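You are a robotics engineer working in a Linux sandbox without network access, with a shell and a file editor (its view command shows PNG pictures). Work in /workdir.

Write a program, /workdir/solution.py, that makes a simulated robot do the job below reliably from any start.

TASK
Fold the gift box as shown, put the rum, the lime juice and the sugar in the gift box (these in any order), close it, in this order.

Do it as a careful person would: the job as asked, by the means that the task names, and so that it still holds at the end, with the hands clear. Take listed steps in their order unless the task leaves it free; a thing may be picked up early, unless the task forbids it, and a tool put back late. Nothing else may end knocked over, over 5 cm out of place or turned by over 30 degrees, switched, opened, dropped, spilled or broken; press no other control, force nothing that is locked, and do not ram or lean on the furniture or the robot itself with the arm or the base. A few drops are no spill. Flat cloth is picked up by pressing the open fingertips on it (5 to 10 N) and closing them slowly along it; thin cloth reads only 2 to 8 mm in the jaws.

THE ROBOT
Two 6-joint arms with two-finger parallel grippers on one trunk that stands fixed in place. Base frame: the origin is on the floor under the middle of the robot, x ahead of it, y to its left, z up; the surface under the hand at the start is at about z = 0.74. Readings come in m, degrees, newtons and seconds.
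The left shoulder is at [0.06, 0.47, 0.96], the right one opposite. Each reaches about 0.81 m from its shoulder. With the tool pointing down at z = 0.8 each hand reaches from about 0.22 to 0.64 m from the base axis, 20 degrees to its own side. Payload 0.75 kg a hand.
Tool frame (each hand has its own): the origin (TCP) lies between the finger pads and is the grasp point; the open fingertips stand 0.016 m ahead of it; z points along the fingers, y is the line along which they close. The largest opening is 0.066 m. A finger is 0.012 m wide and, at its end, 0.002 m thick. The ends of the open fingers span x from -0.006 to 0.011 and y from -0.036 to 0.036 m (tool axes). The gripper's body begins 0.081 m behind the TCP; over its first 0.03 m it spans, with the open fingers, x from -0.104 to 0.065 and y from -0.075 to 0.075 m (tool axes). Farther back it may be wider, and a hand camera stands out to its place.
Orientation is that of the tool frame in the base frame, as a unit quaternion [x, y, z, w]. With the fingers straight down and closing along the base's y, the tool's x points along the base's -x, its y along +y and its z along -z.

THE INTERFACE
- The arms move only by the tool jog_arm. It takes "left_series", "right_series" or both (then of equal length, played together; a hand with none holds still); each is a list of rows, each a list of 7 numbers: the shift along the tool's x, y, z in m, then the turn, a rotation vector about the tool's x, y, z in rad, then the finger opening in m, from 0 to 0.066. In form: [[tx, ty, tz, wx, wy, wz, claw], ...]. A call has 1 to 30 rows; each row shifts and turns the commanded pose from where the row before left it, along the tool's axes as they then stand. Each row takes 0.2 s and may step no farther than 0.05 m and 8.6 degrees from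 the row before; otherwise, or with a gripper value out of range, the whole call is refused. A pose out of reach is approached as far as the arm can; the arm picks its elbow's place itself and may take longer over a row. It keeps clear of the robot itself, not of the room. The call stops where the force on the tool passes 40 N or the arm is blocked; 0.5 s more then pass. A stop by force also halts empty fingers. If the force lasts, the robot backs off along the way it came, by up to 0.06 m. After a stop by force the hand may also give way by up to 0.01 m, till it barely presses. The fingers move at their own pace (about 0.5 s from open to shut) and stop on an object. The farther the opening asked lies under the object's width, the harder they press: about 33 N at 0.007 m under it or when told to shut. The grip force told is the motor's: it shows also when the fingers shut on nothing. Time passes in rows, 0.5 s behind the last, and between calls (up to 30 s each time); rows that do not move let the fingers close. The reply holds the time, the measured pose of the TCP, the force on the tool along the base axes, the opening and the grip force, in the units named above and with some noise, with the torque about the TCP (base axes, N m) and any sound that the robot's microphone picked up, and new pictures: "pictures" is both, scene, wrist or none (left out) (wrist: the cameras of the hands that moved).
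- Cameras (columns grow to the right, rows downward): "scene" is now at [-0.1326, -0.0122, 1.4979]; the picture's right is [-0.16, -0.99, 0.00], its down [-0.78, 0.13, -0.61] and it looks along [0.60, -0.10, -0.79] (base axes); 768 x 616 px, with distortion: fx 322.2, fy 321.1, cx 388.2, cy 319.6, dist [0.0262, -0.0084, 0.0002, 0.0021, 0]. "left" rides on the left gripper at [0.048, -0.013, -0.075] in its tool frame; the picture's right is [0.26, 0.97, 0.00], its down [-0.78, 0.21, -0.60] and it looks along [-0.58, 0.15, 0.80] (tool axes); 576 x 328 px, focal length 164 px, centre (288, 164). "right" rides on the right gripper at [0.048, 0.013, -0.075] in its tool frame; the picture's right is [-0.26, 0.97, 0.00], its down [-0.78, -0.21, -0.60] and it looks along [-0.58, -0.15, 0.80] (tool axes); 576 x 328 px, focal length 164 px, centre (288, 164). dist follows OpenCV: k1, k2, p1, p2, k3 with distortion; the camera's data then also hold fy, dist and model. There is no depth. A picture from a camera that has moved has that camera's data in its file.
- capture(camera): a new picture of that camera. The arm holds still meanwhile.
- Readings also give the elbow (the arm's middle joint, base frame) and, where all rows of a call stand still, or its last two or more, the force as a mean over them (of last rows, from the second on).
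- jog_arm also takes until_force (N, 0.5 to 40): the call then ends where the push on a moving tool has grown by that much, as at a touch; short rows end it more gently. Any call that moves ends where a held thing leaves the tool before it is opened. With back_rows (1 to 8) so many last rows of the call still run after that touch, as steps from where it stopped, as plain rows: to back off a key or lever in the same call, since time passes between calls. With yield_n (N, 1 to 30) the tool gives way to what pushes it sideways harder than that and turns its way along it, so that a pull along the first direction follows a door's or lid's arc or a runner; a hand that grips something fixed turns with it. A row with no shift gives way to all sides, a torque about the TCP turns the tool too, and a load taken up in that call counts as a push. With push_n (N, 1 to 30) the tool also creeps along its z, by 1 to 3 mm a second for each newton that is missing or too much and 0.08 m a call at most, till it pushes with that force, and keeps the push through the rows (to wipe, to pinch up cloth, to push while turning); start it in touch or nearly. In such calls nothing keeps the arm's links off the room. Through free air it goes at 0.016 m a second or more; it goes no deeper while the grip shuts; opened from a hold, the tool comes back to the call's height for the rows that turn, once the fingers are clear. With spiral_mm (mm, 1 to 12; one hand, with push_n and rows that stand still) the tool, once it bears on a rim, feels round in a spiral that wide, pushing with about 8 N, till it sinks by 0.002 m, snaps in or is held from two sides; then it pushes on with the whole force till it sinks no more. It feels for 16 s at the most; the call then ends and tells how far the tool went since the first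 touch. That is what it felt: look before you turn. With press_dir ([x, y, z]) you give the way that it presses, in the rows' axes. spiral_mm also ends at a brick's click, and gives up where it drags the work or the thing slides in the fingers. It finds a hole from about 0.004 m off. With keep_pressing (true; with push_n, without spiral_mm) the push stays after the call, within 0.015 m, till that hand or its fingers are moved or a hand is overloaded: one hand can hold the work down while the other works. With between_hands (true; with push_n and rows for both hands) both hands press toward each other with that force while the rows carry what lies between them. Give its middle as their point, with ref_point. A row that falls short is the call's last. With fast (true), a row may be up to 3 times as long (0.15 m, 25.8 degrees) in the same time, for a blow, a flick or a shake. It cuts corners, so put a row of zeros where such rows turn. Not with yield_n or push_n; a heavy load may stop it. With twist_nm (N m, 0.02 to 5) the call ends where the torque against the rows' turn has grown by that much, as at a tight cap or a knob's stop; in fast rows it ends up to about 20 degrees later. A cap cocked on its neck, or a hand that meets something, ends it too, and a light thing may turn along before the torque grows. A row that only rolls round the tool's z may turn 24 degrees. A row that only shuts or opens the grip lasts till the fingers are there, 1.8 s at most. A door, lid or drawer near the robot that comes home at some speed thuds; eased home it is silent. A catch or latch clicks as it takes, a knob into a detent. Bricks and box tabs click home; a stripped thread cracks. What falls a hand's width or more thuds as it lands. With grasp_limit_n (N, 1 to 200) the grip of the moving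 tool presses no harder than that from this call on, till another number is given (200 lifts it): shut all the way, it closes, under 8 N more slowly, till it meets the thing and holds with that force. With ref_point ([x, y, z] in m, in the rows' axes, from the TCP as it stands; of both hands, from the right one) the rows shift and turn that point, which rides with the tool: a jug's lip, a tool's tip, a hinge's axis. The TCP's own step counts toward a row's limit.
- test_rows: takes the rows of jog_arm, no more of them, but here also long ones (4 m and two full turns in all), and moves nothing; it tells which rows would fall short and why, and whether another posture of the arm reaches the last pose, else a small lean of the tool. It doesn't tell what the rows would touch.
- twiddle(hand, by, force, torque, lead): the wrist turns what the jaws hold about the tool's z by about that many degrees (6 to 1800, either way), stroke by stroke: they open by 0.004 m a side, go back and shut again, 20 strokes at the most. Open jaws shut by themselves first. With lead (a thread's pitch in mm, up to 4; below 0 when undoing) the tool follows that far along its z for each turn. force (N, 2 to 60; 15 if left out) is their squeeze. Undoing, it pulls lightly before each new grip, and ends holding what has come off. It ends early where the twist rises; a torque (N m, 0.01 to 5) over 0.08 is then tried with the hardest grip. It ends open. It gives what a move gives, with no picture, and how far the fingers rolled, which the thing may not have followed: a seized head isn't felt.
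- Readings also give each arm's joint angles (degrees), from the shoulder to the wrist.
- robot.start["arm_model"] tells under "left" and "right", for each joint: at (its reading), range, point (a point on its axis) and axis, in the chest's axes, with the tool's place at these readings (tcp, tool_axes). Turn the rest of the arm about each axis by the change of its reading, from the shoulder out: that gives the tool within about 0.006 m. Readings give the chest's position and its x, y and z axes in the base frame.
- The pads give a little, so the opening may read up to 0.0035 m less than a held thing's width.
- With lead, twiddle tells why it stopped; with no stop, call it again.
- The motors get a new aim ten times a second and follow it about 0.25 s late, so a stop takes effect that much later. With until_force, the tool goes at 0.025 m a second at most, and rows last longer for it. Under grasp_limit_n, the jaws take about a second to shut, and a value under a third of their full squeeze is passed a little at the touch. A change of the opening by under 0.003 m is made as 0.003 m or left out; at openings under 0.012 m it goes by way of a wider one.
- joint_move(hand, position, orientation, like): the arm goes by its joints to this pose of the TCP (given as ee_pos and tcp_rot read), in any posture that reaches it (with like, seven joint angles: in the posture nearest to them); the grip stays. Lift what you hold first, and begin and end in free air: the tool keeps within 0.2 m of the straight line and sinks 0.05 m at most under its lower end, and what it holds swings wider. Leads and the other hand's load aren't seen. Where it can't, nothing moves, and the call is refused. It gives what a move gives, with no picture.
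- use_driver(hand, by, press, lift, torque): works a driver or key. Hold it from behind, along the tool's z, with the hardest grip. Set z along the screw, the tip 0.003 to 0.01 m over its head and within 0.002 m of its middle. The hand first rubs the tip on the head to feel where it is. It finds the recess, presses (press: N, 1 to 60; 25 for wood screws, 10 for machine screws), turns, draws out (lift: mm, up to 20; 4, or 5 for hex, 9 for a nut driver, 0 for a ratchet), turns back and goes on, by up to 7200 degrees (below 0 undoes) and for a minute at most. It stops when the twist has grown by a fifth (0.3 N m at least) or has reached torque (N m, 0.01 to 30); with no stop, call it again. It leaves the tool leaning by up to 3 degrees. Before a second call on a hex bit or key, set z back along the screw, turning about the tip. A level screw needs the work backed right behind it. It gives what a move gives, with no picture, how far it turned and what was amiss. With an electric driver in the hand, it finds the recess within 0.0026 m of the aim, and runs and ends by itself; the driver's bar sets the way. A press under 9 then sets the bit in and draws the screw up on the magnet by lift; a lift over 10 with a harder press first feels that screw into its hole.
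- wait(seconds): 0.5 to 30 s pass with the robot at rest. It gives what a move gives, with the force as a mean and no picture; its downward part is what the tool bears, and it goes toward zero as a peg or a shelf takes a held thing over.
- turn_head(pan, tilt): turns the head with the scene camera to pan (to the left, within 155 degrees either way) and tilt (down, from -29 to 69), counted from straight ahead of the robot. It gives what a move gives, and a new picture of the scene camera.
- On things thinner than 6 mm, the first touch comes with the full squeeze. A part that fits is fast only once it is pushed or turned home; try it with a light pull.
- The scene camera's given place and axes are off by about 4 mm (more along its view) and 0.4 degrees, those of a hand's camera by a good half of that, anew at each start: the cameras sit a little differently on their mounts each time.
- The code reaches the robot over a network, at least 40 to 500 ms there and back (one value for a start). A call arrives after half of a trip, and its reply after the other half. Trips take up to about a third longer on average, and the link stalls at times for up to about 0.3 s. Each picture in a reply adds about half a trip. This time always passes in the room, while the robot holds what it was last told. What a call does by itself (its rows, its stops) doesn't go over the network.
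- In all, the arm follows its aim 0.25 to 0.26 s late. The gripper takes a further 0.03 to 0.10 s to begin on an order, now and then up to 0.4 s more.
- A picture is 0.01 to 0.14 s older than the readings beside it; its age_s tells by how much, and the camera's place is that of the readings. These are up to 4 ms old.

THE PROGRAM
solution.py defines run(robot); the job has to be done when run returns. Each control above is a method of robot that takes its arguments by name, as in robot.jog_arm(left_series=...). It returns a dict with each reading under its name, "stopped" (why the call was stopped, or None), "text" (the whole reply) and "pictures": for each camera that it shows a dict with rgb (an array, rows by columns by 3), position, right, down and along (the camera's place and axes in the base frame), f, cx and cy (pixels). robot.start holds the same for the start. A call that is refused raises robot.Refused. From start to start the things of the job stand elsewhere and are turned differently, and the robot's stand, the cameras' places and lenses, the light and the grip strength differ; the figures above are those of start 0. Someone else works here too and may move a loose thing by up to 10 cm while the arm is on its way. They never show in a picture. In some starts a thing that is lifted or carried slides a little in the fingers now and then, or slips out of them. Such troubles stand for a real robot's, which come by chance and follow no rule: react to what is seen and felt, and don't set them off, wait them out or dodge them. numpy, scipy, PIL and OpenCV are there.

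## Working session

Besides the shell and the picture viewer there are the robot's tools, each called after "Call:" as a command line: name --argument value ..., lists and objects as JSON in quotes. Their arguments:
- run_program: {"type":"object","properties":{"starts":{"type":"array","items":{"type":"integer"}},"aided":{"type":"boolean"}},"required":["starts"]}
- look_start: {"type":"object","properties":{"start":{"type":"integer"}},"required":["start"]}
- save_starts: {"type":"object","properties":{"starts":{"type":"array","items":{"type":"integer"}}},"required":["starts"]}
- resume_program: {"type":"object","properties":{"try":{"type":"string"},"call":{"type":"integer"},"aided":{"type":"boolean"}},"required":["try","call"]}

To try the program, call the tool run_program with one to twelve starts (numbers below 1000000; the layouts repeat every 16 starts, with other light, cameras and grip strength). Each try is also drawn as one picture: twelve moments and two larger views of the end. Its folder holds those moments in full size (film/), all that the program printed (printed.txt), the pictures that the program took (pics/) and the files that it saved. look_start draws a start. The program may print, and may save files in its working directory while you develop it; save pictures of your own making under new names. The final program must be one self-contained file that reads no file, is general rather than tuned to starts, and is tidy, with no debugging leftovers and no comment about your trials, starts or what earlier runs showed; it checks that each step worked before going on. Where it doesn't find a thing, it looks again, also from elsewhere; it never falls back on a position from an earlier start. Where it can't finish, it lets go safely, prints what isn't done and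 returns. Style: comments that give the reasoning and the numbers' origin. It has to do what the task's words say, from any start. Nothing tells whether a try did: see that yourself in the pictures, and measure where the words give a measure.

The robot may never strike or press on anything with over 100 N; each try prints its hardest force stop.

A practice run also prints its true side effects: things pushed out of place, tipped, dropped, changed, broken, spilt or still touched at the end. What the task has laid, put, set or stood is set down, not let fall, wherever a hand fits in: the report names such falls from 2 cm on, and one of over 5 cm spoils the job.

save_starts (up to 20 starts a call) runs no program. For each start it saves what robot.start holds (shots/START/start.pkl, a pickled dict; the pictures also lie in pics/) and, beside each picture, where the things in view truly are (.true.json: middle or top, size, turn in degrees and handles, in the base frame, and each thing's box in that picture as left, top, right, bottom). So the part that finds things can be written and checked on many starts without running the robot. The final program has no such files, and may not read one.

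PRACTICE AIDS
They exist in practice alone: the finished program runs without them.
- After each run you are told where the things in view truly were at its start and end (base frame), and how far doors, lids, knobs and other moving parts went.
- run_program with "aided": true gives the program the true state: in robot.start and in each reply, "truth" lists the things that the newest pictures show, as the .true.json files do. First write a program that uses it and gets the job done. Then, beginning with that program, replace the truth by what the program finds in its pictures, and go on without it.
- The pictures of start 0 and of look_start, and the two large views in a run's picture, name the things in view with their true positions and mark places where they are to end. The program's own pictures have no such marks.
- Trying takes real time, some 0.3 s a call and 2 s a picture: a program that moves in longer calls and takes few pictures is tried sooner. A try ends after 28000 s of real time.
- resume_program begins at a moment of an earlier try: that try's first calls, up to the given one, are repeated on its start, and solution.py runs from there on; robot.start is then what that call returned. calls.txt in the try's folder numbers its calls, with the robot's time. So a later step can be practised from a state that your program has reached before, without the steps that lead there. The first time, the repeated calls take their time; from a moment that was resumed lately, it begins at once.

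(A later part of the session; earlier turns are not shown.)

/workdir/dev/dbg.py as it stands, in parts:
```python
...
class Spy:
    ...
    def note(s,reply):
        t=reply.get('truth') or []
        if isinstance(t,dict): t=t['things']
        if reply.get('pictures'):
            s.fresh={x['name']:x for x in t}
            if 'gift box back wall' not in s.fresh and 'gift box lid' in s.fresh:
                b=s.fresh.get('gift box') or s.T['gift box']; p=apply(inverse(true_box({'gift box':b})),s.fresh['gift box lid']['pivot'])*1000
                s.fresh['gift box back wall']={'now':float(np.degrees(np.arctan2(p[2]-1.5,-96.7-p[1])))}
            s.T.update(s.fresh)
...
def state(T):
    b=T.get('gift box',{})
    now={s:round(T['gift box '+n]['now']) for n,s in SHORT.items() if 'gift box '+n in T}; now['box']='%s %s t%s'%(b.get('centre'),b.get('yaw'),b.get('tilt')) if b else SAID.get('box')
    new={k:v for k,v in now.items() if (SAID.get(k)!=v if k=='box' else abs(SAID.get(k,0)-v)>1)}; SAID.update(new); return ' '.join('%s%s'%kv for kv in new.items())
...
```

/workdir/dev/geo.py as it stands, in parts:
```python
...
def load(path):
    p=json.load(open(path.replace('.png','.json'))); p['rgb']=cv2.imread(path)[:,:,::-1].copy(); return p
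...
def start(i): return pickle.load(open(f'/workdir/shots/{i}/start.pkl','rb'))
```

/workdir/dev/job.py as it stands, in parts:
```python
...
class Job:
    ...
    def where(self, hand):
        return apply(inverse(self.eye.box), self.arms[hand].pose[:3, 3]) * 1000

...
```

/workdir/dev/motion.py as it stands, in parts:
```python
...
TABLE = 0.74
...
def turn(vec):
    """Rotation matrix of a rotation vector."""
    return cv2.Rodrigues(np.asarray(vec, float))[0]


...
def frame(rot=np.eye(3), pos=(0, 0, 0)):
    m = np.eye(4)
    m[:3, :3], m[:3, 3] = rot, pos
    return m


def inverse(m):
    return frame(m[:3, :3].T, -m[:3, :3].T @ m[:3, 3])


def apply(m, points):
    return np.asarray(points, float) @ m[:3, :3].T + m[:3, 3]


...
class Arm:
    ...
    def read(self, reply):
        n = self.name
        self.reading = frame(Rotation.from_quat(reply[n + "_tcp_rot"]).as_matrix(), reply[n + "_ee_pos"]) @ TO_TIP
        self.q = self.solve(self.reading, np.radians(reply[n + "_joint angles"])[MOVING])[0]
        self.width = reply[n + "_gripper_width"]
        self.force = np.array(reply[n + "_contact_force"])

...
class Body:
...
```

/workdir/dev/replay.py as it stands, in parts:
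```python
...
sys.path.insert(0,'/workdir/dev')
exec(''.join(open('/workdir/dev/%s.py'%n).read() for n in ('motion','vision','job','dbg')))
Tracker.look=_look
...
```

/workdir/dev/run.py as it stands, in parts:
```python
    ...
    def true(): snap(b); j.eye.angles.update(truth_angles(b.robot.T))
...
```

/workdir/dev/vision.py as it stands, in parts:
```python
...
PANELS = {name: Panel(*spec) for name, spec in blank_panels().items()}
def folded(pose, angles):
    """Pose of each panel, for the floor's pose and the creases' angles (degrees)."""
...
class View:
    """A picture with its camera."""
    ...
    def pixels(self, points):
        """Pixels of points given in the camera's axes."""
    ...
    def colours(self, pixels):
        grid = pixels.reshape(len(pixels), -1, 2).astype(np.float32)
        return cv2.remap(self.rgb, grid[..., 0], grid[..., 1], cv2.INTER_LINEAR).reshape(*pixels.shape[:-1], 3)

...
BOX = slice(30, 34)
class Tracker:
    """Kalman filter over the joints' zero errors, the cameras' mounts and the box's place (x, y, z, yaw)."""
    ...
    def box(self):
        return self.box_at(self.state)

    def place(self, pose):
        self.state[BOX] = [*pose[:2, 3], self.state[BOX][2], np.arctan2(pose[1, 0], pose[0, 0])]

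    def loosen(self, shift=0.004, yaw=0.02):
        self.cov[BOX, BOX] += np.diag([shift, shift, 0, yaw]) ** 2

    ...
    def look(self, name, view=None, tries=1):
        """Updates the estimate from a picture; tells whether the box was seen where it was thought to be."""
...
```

View /tmp/a.png

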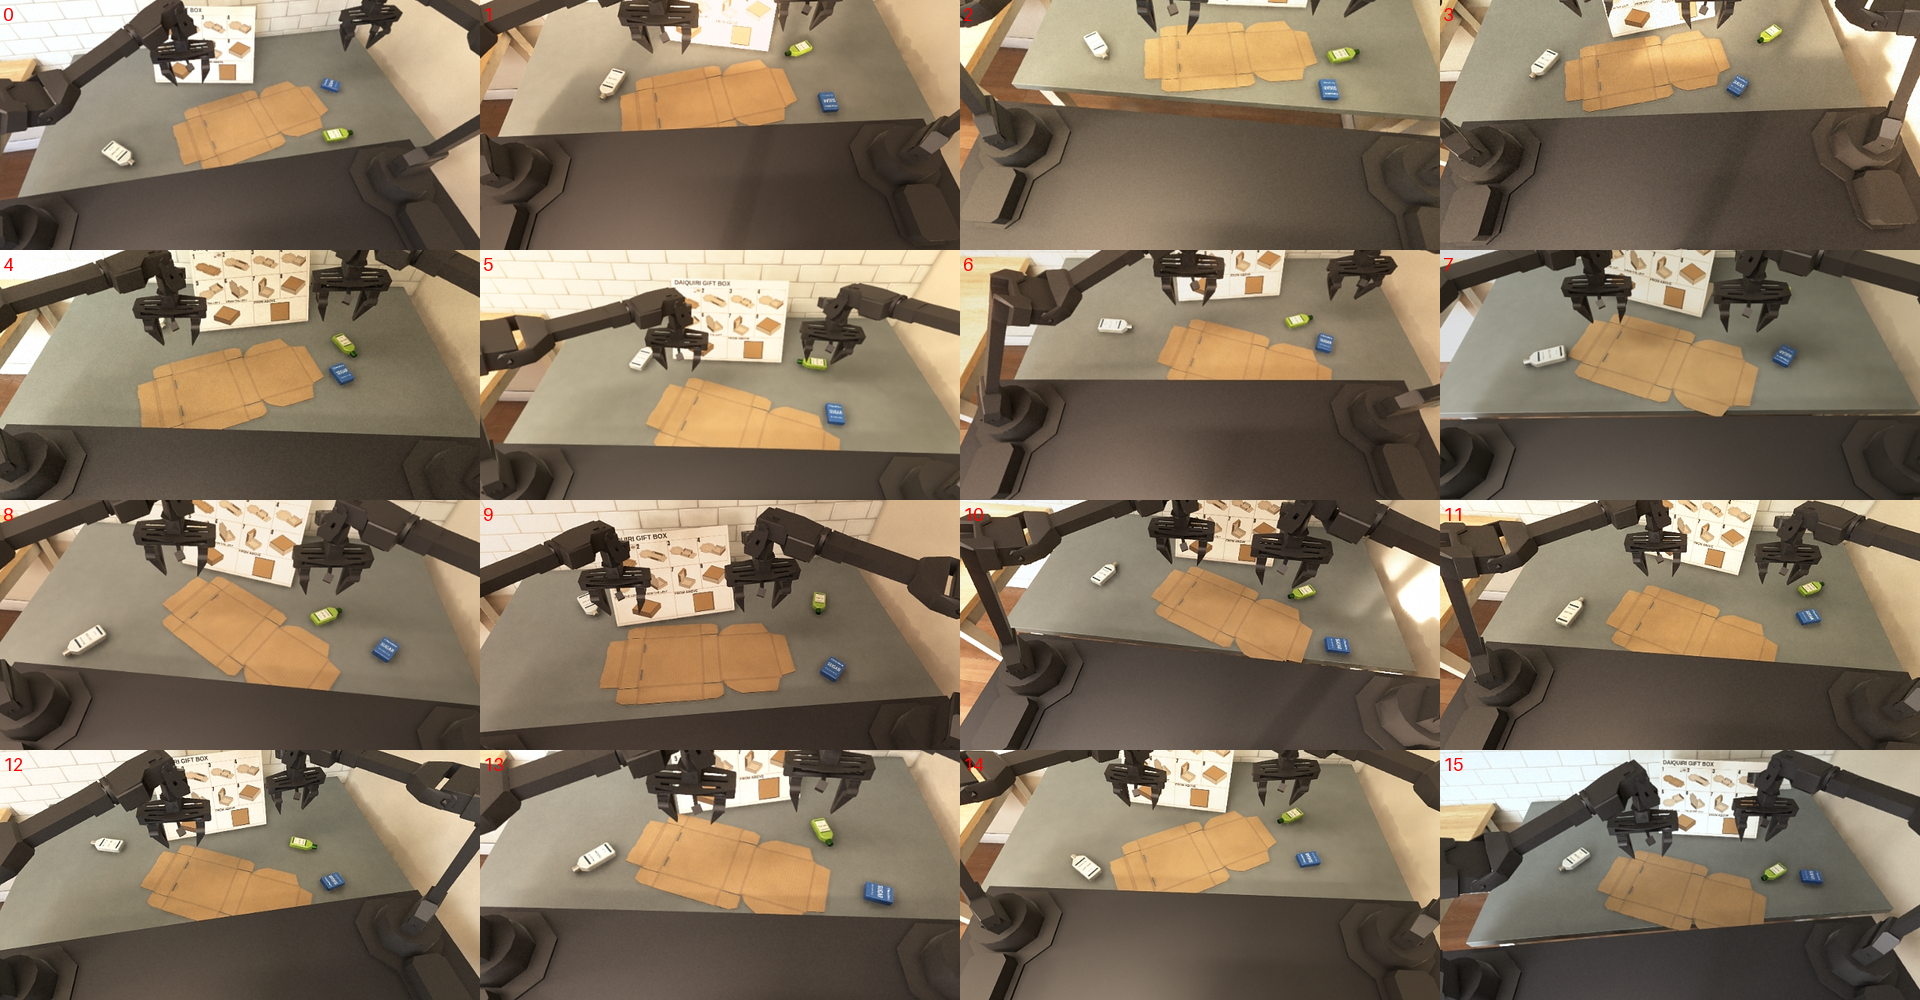

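```bash
cd /workdir; cat > /tmp/t.py <<'EOF'
import pickle,numpy as np
exec(''.join(open('/workdir/dev/%s.py'%n).read() for n in ('motion','vision')))
rows=[]
for s in range(16):
    st=pickle.load(open('/workdir/shots/%d/start.pkl'%s,'rb')); v=View(st['pictures']['scene'])
    X,Y=np.meshgrid(np.arange(1.0,0.15,-0.004),np.arange(0.9,-0.9,-0.004),indexing='ij')
    P=np.stack([X,Y,0*X+TABLE],-1); px=v.pixels(apply(inverse(v.pose),P)); im=v.colours(px).clip(0,255).astype(np.uint8).copy()
    for y in (-.6,-.5,.5,.6): im[::4,int((0.9-y)/.004)]=(255,0,0)
    for x in (.25,.55): im[int((1-x)/.004),::4]=(255,0,0)
    cv2.putText(im,str(s),(3,15),0,.6,(0,0,255),2); rows.append(im)
cv2.imwrite('/tmp/a.png',np.vstack([np.hstack(rows[i:i+4]) for i in range(0,16,4)])[...,::-1])
EOF
python3 /tmp/t.py
```

```text
(no output)
```

View /tmp/a.png

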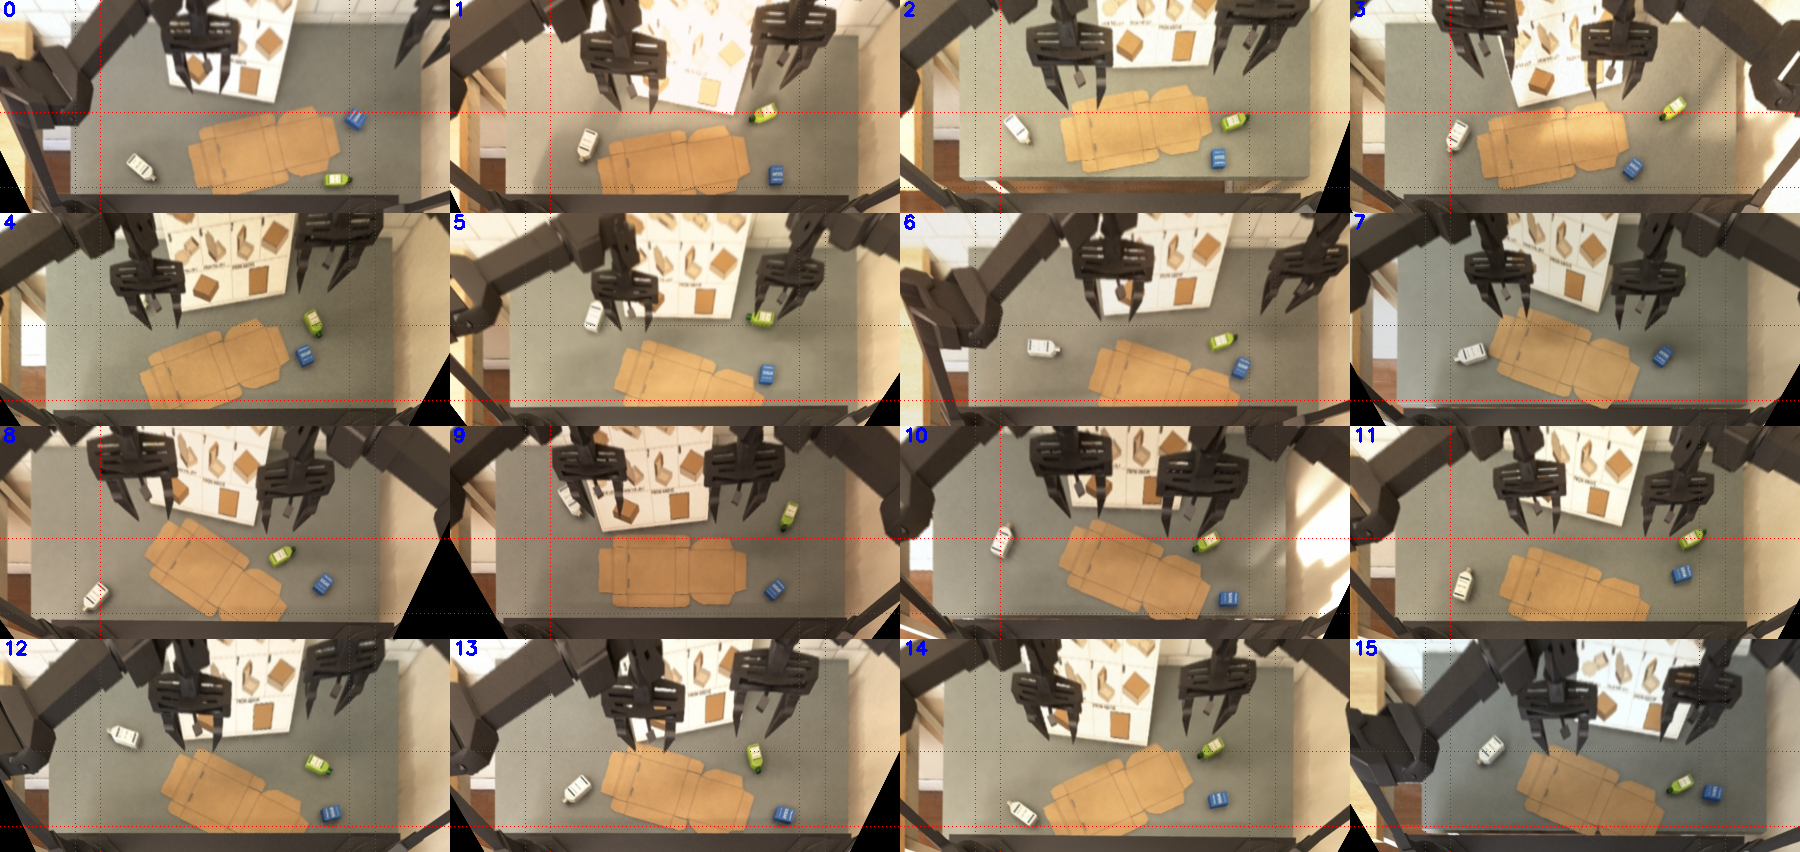

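```bash
cd /workdir; cat >> dev/vision.py <<'EOF'

    def search(self, yaws):
        """Finds the box anywhere on the table in a scene picture, trying these turns (degrees)."""
        view = self.capture("scene")
        camera = self.camera("scene", view, self.state)
        rgb = plan_view(view, camera, TABLE)
        tint = tint_of(rgb) - np.median(tint_of(rgb[OPEN_TABLE]))
        brown = np.clip((tint - 0.04) / 0.025, -1, 1) * (rgb.sum(2) > 0.6 * np.median(rgb[OPEN_TABLE].sum(1)))
        brown = np.where((brown > 0) & (rgb[..., 1] > rgb[..., 0]), 0, brown).astype(np.float32)
        best, half = (-np.inf,), 110
        for yaw in yaws:
            pose, mask = frame(turn([0, 0, np.radians(yaw)]), self.box[:3, 3]), np.zeros((2 * half + 1,) * 2, np.uint8)
            for name, m in folded(pose, self.angles).items():
                rays = apply(m, PANELS[name].corners) - camera[:3, 3]
                shade = camera[:2, 3] + rays[:, :2] * (TABLE - camera[2, 3]) / rays[:, 2:] - pose[:2, 3]
                cv2.fillConvexPoly(mask, cv2.convexHull(np.round(shade[:, ::-1] / CELL + half).astype(np.int32)), 1)
            score = cv2.filter2D(brown, -1, 2.0 * mask - cv2.dilate(mask, np.ones((13, 13))), borderType=cv2.BORDER_CONSTANT)
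            cell = np.unravel_index(score.argmax(), score.shape)
            if score[cell] > best[0]:
                best = score[cell], frame(pose[:3, :3], [*GRID[cell], TABLE])
        self.place(best[1])
        self.loosen(0.01, 0.05)
        return self.look("scene", view, tries=4)


CELL = 0.004
GRID = np.stack(np.meshgrid(np.arange(0.1, 0.86, CELL), np.arange(-0.68, 0.68, CELL), indexing="ij"), -1)
OPEN_TABLE = (np.abs(GRID[..., 0] - 0.43) < 0.12) & (np.abs(np.abs(GRID[..., 1]) - 0.45) < 0.15)


def plan_view(view, camera, height):
    """The picture as seen from straight above, for what lies at this height."""
    return view.colours(view.pixels(apply(inverse(camera), np.dstack([GRID, np.full(GRID.shape[:2], height)]))))


def tint_of(rgb):
    return (rgb[..., 0] - rgb[..., 2]) / (rgb.sum(-1) + 1)


def table_edge(view, camera):
    """x from which on the table is seen to be there."""
    rgb = plan_view(view, camera, TABLE)
    usual = np.median(rgb[OPEN_TABLE], 0)
    light = rgb.sum(2) / usual.sum()
    bare = (np.abs(tint_of(rgb) - tint_of(usual)) < 0.035) & (light > 0.7) & (light < 1.4)
    share = bare[:, OPEN_TABLE.any(0)].mean(1)
    return GRID[np.flatnonzero((share < 0.35) & (GRID[:, 0, 0] < 0.34))[-1] + 1, 0, 0]
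EOF
cat > /tmp/t.py <<'EOF'
import pickle,numpy as np,json,glob,time
exec(''.join(open('/workdir/dev/%s.py'%n).read() for n in ('motion','vision')))
class R:
    def __init__(s,st): s.start=st
    def capture(s,camera): return s.start
for s in range(16):
    st=pickle.load(open('/workdir/shots/%d/start.pkl'%s,'rb')); e=Tracker(Body(R(st))); t=time.time()
    ok=e.search(np.arange(-180,180,4)); T={t['name']:t for t in json.load(open(glob.glob('/workdir/shots/%d/pics/*scene*.true.json'%s)[0]))['things']}['gift box']
    v=View(st['pictures']['scene'])
    print(s,ok,e.last,((e.state[BOX][:2]-T['centre'][:2])*1000).round(1),round(np.degrees(e.state[BOX][3])-(T['yaw']%360-180),1),'edge %.3f'%table_edge(v,v.pose),'%.1fs'%(time.time()-t))
EOF
python3 /tmp/t.py
```

```text
0 True ('scene', 327, 344, 0.6, True) [ 5.2 -1.9] -0.2 edge 0.228 0.7s
1 True ('scene', 259, 345, 1.4, True) [0.6 1.8] 0.3 edge 0.224 1.4s
2 True ('scene', 343, 346, 1.0, True) [ 8.  -4.4] -0.1 edge 0.296 0.7s
3 True ('scene', 334, 350, 0.8, True) [ 4.2 -6. ] 0.2 edge 0.228 0.8s
4 True ('scene', 290, 348, 1.2, True) [3.6 6.3] 0.3 edge 0.216 1.4s
5 True ('scene', 211, 323, 0.9, True) [12.9 -2.5] -0.3 edge 0.228 1.5s
6 True ('scene', 213, 312, 0.6, True) [7.1 6.1] 0.2 edge 0.228 1.5s
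7 True ('scene', 342, 347, 0.4, True) [ 0.7 -4.9] -0.0 edge 0.236 0.6s
8 True ('scene', 292, 332, 1.1, True) [5.7 0.4] -0.3 edge 0.220 0.7s
9 True ('scene', 350, 352, 0.7, True) [18.2  0.7] -0.4 edge 0.236 0.7s
10 True ('scene', 332, 349, 1.3, True) [ 3.  -6.9] 0.5 edge 0.248 0.6s
11 True ('scene', 243, 336, 0.6, True) [3.  1.4] -0.2 edge 0.224 1.3s
12 True ('scene', 258, 320, 0.8, True) [ 8.  -7.8] 0.1 edge 0.228 1.3s
13 True ('scene', 290, 328, 1.2, True) [ 1.7 -6.2] 0.5 edge 0.228 0.7s
14 True ('scene', 280, 346, 0.6, True) [-3.7  8.1] -0.1 edge 0.212 1.3s
15 True ('scene', 290, 310, 1.8, True) [ 6.7 -1.9] -0.3 edge 0.236 0.6s
```

```bash
cd /workdir; ls dev runs | tail -70; wc -l dev/*.py; cat dev/motion.py
```

```text
008_start9
009_start9
010_start2
011_start2
012_start2
013_start2
014_start2
015_start2
016_start2
017_start2
018_start2
019_start2
020_start2
021_start2
022_start2
023_start2
024_start2
025_start2
026_start2
027_start2
028_start2
029_start2
030_start8
031_start0
032_start7
033_start7
034_start7
035_start7
036_start0
036_start5
037_start9
038_start9
039_start9
040_start9
041_start9
042_start9
043_start9
044_start9
045_start9
046_start9
047_start9
048_start9
049_start9
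050_start9
051_start9
052_start9
053_start9
054_start9
055_start9
056_start9
057_start9
058_start9
059_start9
060_start9
061_start9
062_start9
063_start9
064_start9
065_start9
066_start9
067_start9
068_start9
069_start9
070_start9
071_start9
072_start9
073_start9
074_start9
075_start9
076_start9
     9 dev/an1.py
    30 dev/an2.py
    23 dev/an3.py
    19 dev/an4.py
    25 dev/an5.py
    20 dev/an6.py
    30 dev/base0.py
    66 dev/dbg.py
    38 dev/dry.py
    50 dev/exp.py
   120 dev/exp_old.py
    33 dev/geo.py
   470 dev/job.py
   105 dev/job_old.py
   325 dev/job_v058.py
   470 dev/job_v075.py
    21 dev/kin0.py
   257 dev/motion.py
   200 dev/motion_old.py
     9 dev/off.py
    17 dev/pick.py
    26 dev/replay.py
    13 dev/run.py
    19 dev/sheet.py
   314 dev/vision.py
  2709 total
import numpy as np
import cv2
from scipy.spatial.transform import Rotation

HANDS = ("left", "right")
TABLE = 0.74
TIP = 0.016
OPEN = 0.066


def turn(vec):
    """Rotation matrix of a rotation vector."""
    return cv2.Rodrigues(np.asarray(vec, float))[0]


def turn_between(a, b):
    """Rotation vector (outer axes) that takes orientation a to orientation b."""
    return Rotation.from_matrix(b @ a.T).as_rotvec()


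def unit(v):
    v = np.asarray(v, float)
    return v / np.linalg.norm(v)


def frame(rot=np.eye(3), pos=(0, 0, 0)):
    m = np.eye(4)
    m[:3, :3], m[:3, 3] = rot, pos
    return m


def inverse(m):
    return frame(m[:3, :3].T, -m[:3, :3].T @ m[:3, 3])


def apply(m, points):
    return np.asarray(points, float) @ m[:3, :3].T + m[:3, 3]


def blend(a, b, s):
    return frame(turn(s * turn_between(a[:3, :3], b[:3, :3])) @ a[:3, :3], a[:3, 3] + s * (b[:3, 3] - a[:3, 3]))


def gap(a, b):
    return np.linalg.norm(a[:3, 3] - b[:3, 3]), np.degrees(np.linalg.norm(turn_between(a[:3, :3], b[:3, :3])))


TO_TIP = frame(pos=(0, 0, TIP))
MOVING = [0, 1, 3, 4, 5, 6]
MAX_ROLL, SPARE_ROLL = np.radians([170, 22])
STIFFNESS = np.array([155.0, 155, 155, 80, 80, 80])


class Stop(Exception):
    """A step can't go on as planned."""


class Arm:
    """Kinematics of one arm; all poses are those of the point between the fingertips."""

    def __init__(self, name, start):
        self.name = name
        model, chest = start["arm_model"][name], np.array(start["chest position"])
        self.axes = np.array([unit(model["axis"][j]) for j in MOVING])
        self.points = np.array(model["point"])[MOVING] + chest
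        self.q0 = np.radians(model["at"])[MOVING]
        self.limits = np.radians(model["range"])[MOVING]
        self.limits[5] += [-SPARE_ROLL, SPARE_ROLL]
        u, _, vt = np.linalg.svd(np.array(model["tool_axes"]).T)
        self.home = frame(u @ vt, np.array(model["tcp"]) + chest) @ TO_TIP
        self.error = np.zeros(6)
        self.friction = np.radians([[0, -0.4, 0, 0, -0.2, 0], [0.2, 1.15, 0.58, 0.25, 0.35, 0.25]]).T.copy()
        self.doubt = np.tile(np.diag(np.radians([0.5, 0.15]) ** 2), (6, 1, 1))
        self.read(start)
        self.resync()
        self.opening = float(np.clip(self.width, 0, OPEN))

    def read(self, reply):
        n = self.name
        self.reading = frame(Rotation.from_quat(reply[n + "_tcp_rot"]).as_matrix(), reply[n + "_ee_pos"]) @ TO_TIP
        self.q = self.solve(self.reading, np.radians(reply[n + "_joint angles"])[MOVING])[0]
        self.width = reply[n + "_gripper_width"]
        self.force = np.array(reply[n + "_contact_force"])

    def resync(self):
        """The robot now commands the pose that it measures."""
        self.command, self.goal = self.reading.copy(), self.q.copy()
        self.slack, self.load, self.travel = np.zeros((3, 6))

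    @property
    def pose(self):
        return self.forward(self.q + self.error)[0]

    @property
    def aim(self):
        return self.forward(self.goal + self.error)[0]

    def forward(self, q):
        rot, pos, axes, points = np.eye(3), np.zeros(3), [], []
        for axis, point, angle in zip(self.axes, self.points, q - self.q0):
            axes.append(rot @ axis)
            points.append(rot @ point + pos)
            step = turn(axis * angle)
            pos = pos + rot @ (point - step @ point)
            rot = rot @ step
        pose, axes, points = frame(rot, pos) @ self.home, np.array(axes), np.array(points)
        return pose, np.vstack([np.cross(axes, pose[:3, 3] - points).T, axes.T]), points

    def solve(self, pose, q, rounds=40):
        for _ in range(rounds):
            now, jac, _ = self.forward(q)
            miss = np.r_[pose[:3, 3] - now[:3, 3], cv2.Rodrigues(pose[:3, :3] @ now[:3, :3].T)[0].ravel()]
            if np.abs(miss).max() < 2e-5:
                break
            step = np.linalg.solve(jac.T @ jac + 1e-5 * np.eye(6), jac.T @ miss)
            q = np.clip(q + step * min(1, 0.3 / np.abs(step).max()), *self.limits.T)
        return q, np.abs(miss).max()

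    def posture(self, pose):
        """True joint angles for a pose, with the elbow up and the wrist bent down; None if out of reach."""
        for roll in (0, 2, -2):
            q, miss = self.solve(pose, np.array([0.7, 0.5, 1.7, 0, 0.9, roll]))
            if miss < 1e-3 and q[4] > 0 and abs(q[3]) < 2.3:
                return q
        return None

    def follow(self, poses, q):
        """True joint angles along these poses, going on from q."""
        path = []
        for pose in poses:
            q, miss = self.solve(pose, q)
            if miss > 2e-3:
                raise Stop(f"the {self.name} hand can't reach {pose[:3, 3].round(3)}")
            path.append(q)
        return path

    def lead(self, path, forces):
        """Commands that make the joints follow this path and the tips push with these forces."""
        commands = []
        for q, force in zip(path, forces):
            q = np.r_[q[:5], np.clip(q[5], -MAX_ROLL, MAX_ROLL)]
            step, load = q - self.error - self.goal, self.forward(q)[1][:3].T @ force / STIFFNESS
            self.slack = np.clip(self.slack + 12 * step + 3 * (load - self.load), -self.friction[:, 1], self.friction[:, 1])
            self.travel = np.where(step * self.travel >= 0, self.travel, 0) + step
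            self.goal, self.load = q - self.error, load
            commands.append(self.forward(self.goal + self.friction[:, 0] + self.slack + load)[0])
        return commands

    def learn(self, moved):
        """After a move through free air, what each joint lags is its friction plus its unbalanced weight."""
        lag = self.solve(self.command, self.q)[0] - self.q
        for j in range(6):
            self.doubt[j] += np.diag(np.radians([0.3, 0.03]) ** 2) * min(1.0, moved / 0.15)
            if abs(self.travel[j]) < np.radians(1.0) or (j in (3, 5) and abs(self.q[4]) < 0.25):
                continue
            seen = np.array([1.0, np.sign(self.travel[j])])
            gain = self.doubt[j] @ seen / (seen @ self.doubt[j] @ seen + np.radians(0.13) ** 2)
            self.friction[j] += gain * (lag[j] - seen @ self.friction[j])
            self.doubt[j] -= np.outer(gain, seen @ self.doubt[j])
        self.friction[:, 1] = np.maximum(self.friction[:, 1], np.radians(0.05))

    def rows(self, commands):
        rows, last = [], self.command @ inverse(TO_TIP)
        for command in commands:
            now = command @ inverse(TO_TIP)
            step = inverse(last) @ now
            rows.append([*map(float, step[:3, 3]), *map(float, Rotation.from_matrix(step[:3, :3]).as_rotvec()), self.opening])
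            last = now
        return rows


def sample(start, waypoints, step, step_deg=6.0):
    poses = []
    for end in waypoints:
        dist, angle = gap(start, end)
        n = max(1, int(np.ceil(max(dist / step, angle / step_deg) - 1e-6)))
        poses += [blend(start, end, (i + 1) / n) for i in range(n)]
        start = end
    return poses


class Body:
    def __init__(self, robot):
        self.robot = robot
        self.arms = {h: Arm(h, robot.start) for h in HANDS}

    def take(self, reply):
        self.reply = reply
        for arm in self.arms.values():
            arm.read(reply)
        if reply["stopped"]:
            for arm in self.arms.values():
                arm.resync()
            raise Stop(reply["stopped"])
        for key in reply:
            if "out of reach" in key:
                print(reply[key])

    def play(self, hand, commands, **options):
        arm = self.arms[hand]
        commands = sample(arm.command, commands, 0.04, 8.0)
        for i in range(0, len(commands), 30):
            rows = arm.rows(commands[i:i + 30])
            arm.command = commands[i:i + 30][-1]
            self.take(self.robot.jog_arm(**{hand + "_series": rows}, **options))

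    def move(self, hand, waypoints, step=0.02, opening=None, push=None, **options):
        """Along straight lines; push is a force (base axes) or a function of the pose that gives one."""
        arm = self.arms[hand]
        poses = sample(arm.aim, waypoints, step)
        moved = gap(arm.aim, poses[-1])[0]
        if opening is not None:
            arm.opening = float(opening)
        forces = [np.zeros(3) if push is None else push(p) if callable(push) else np.array(push, float) for p in poses]
        self.play(hand, arm.lead(arm.follow(poses, arm.goal + arm.error), forces), **options)
        if push is None:
            arm.learn(moved)

    def trace(self, hand, poses, forces, **options):
        """One row a pose, each with the force (base axes) that the tips are to exert there."""
        arm = self.arms[hand]
        self.play(hand, arm.lead(arm.follow(poses, arm.goal + arm.error), forces), **options)

    def together(self, paths, force):
        """Both hands at once along their poses (30 at most), each pushing with this force."""
        series = {}
        for hand, poses in paths.items():
            arm = self.arms[hand]
            commands = arm.lead(arm.follow(poses, arm.goal + arm.error), [force] * len(poses))
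            series[hand + "_series"], arm.command = arm.rows(commands), commands[-1]
        self.take(self.robot.jog_arm(**series))

    def swing(self, hand, pose, opening=None):
        """Through free air by the joints, which can't run into the wrist's singular pose or a joint's end."""
        arm = self.arms[hand]
        start, end = arm.goal + arm.error, arm.posture(pose)
        if end is None:
            raise Stop(f"the {hand} hand can't reach {pose[:3, 3].round(3)}")
        moved = gap(arm.aim, pose)[0]
        n = int(max(moved / 0.025, np.abs(end - start).max() / 0.1)) + 2
        if opening is not None:
            arm.opening = float(opening)
        ease = np.sin(np.linspace(0, np.pi / 2, n + 1)[1:])
        self.play(hand, arm.lead([start + s * (end - start) for s in ease], np.zeros((n, 3))))
        arm.learn(moved)

    def press(self, hand, force, rows=4, **options):
        """Lean on what the tips touch with this force (base axes), without dragging it."""
        arm = self.arms[hand]
        arm.goal, arm.load = arm.q.copy(), np.zeros(6)
        goal = arm.lead([arm.q + arm.error], [np.array(force, float)])[0]
        self.play(hand, [blend(arm.command, goal, (i + 1) / rows) for i in range(rows)], **options)

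    def grip(self, hand, opening, rows=3, **options):
        arm = self.arms[hand]
        arm.opening = float(opening)
        self.play(hand, [arm.command] * rows, **options)
```

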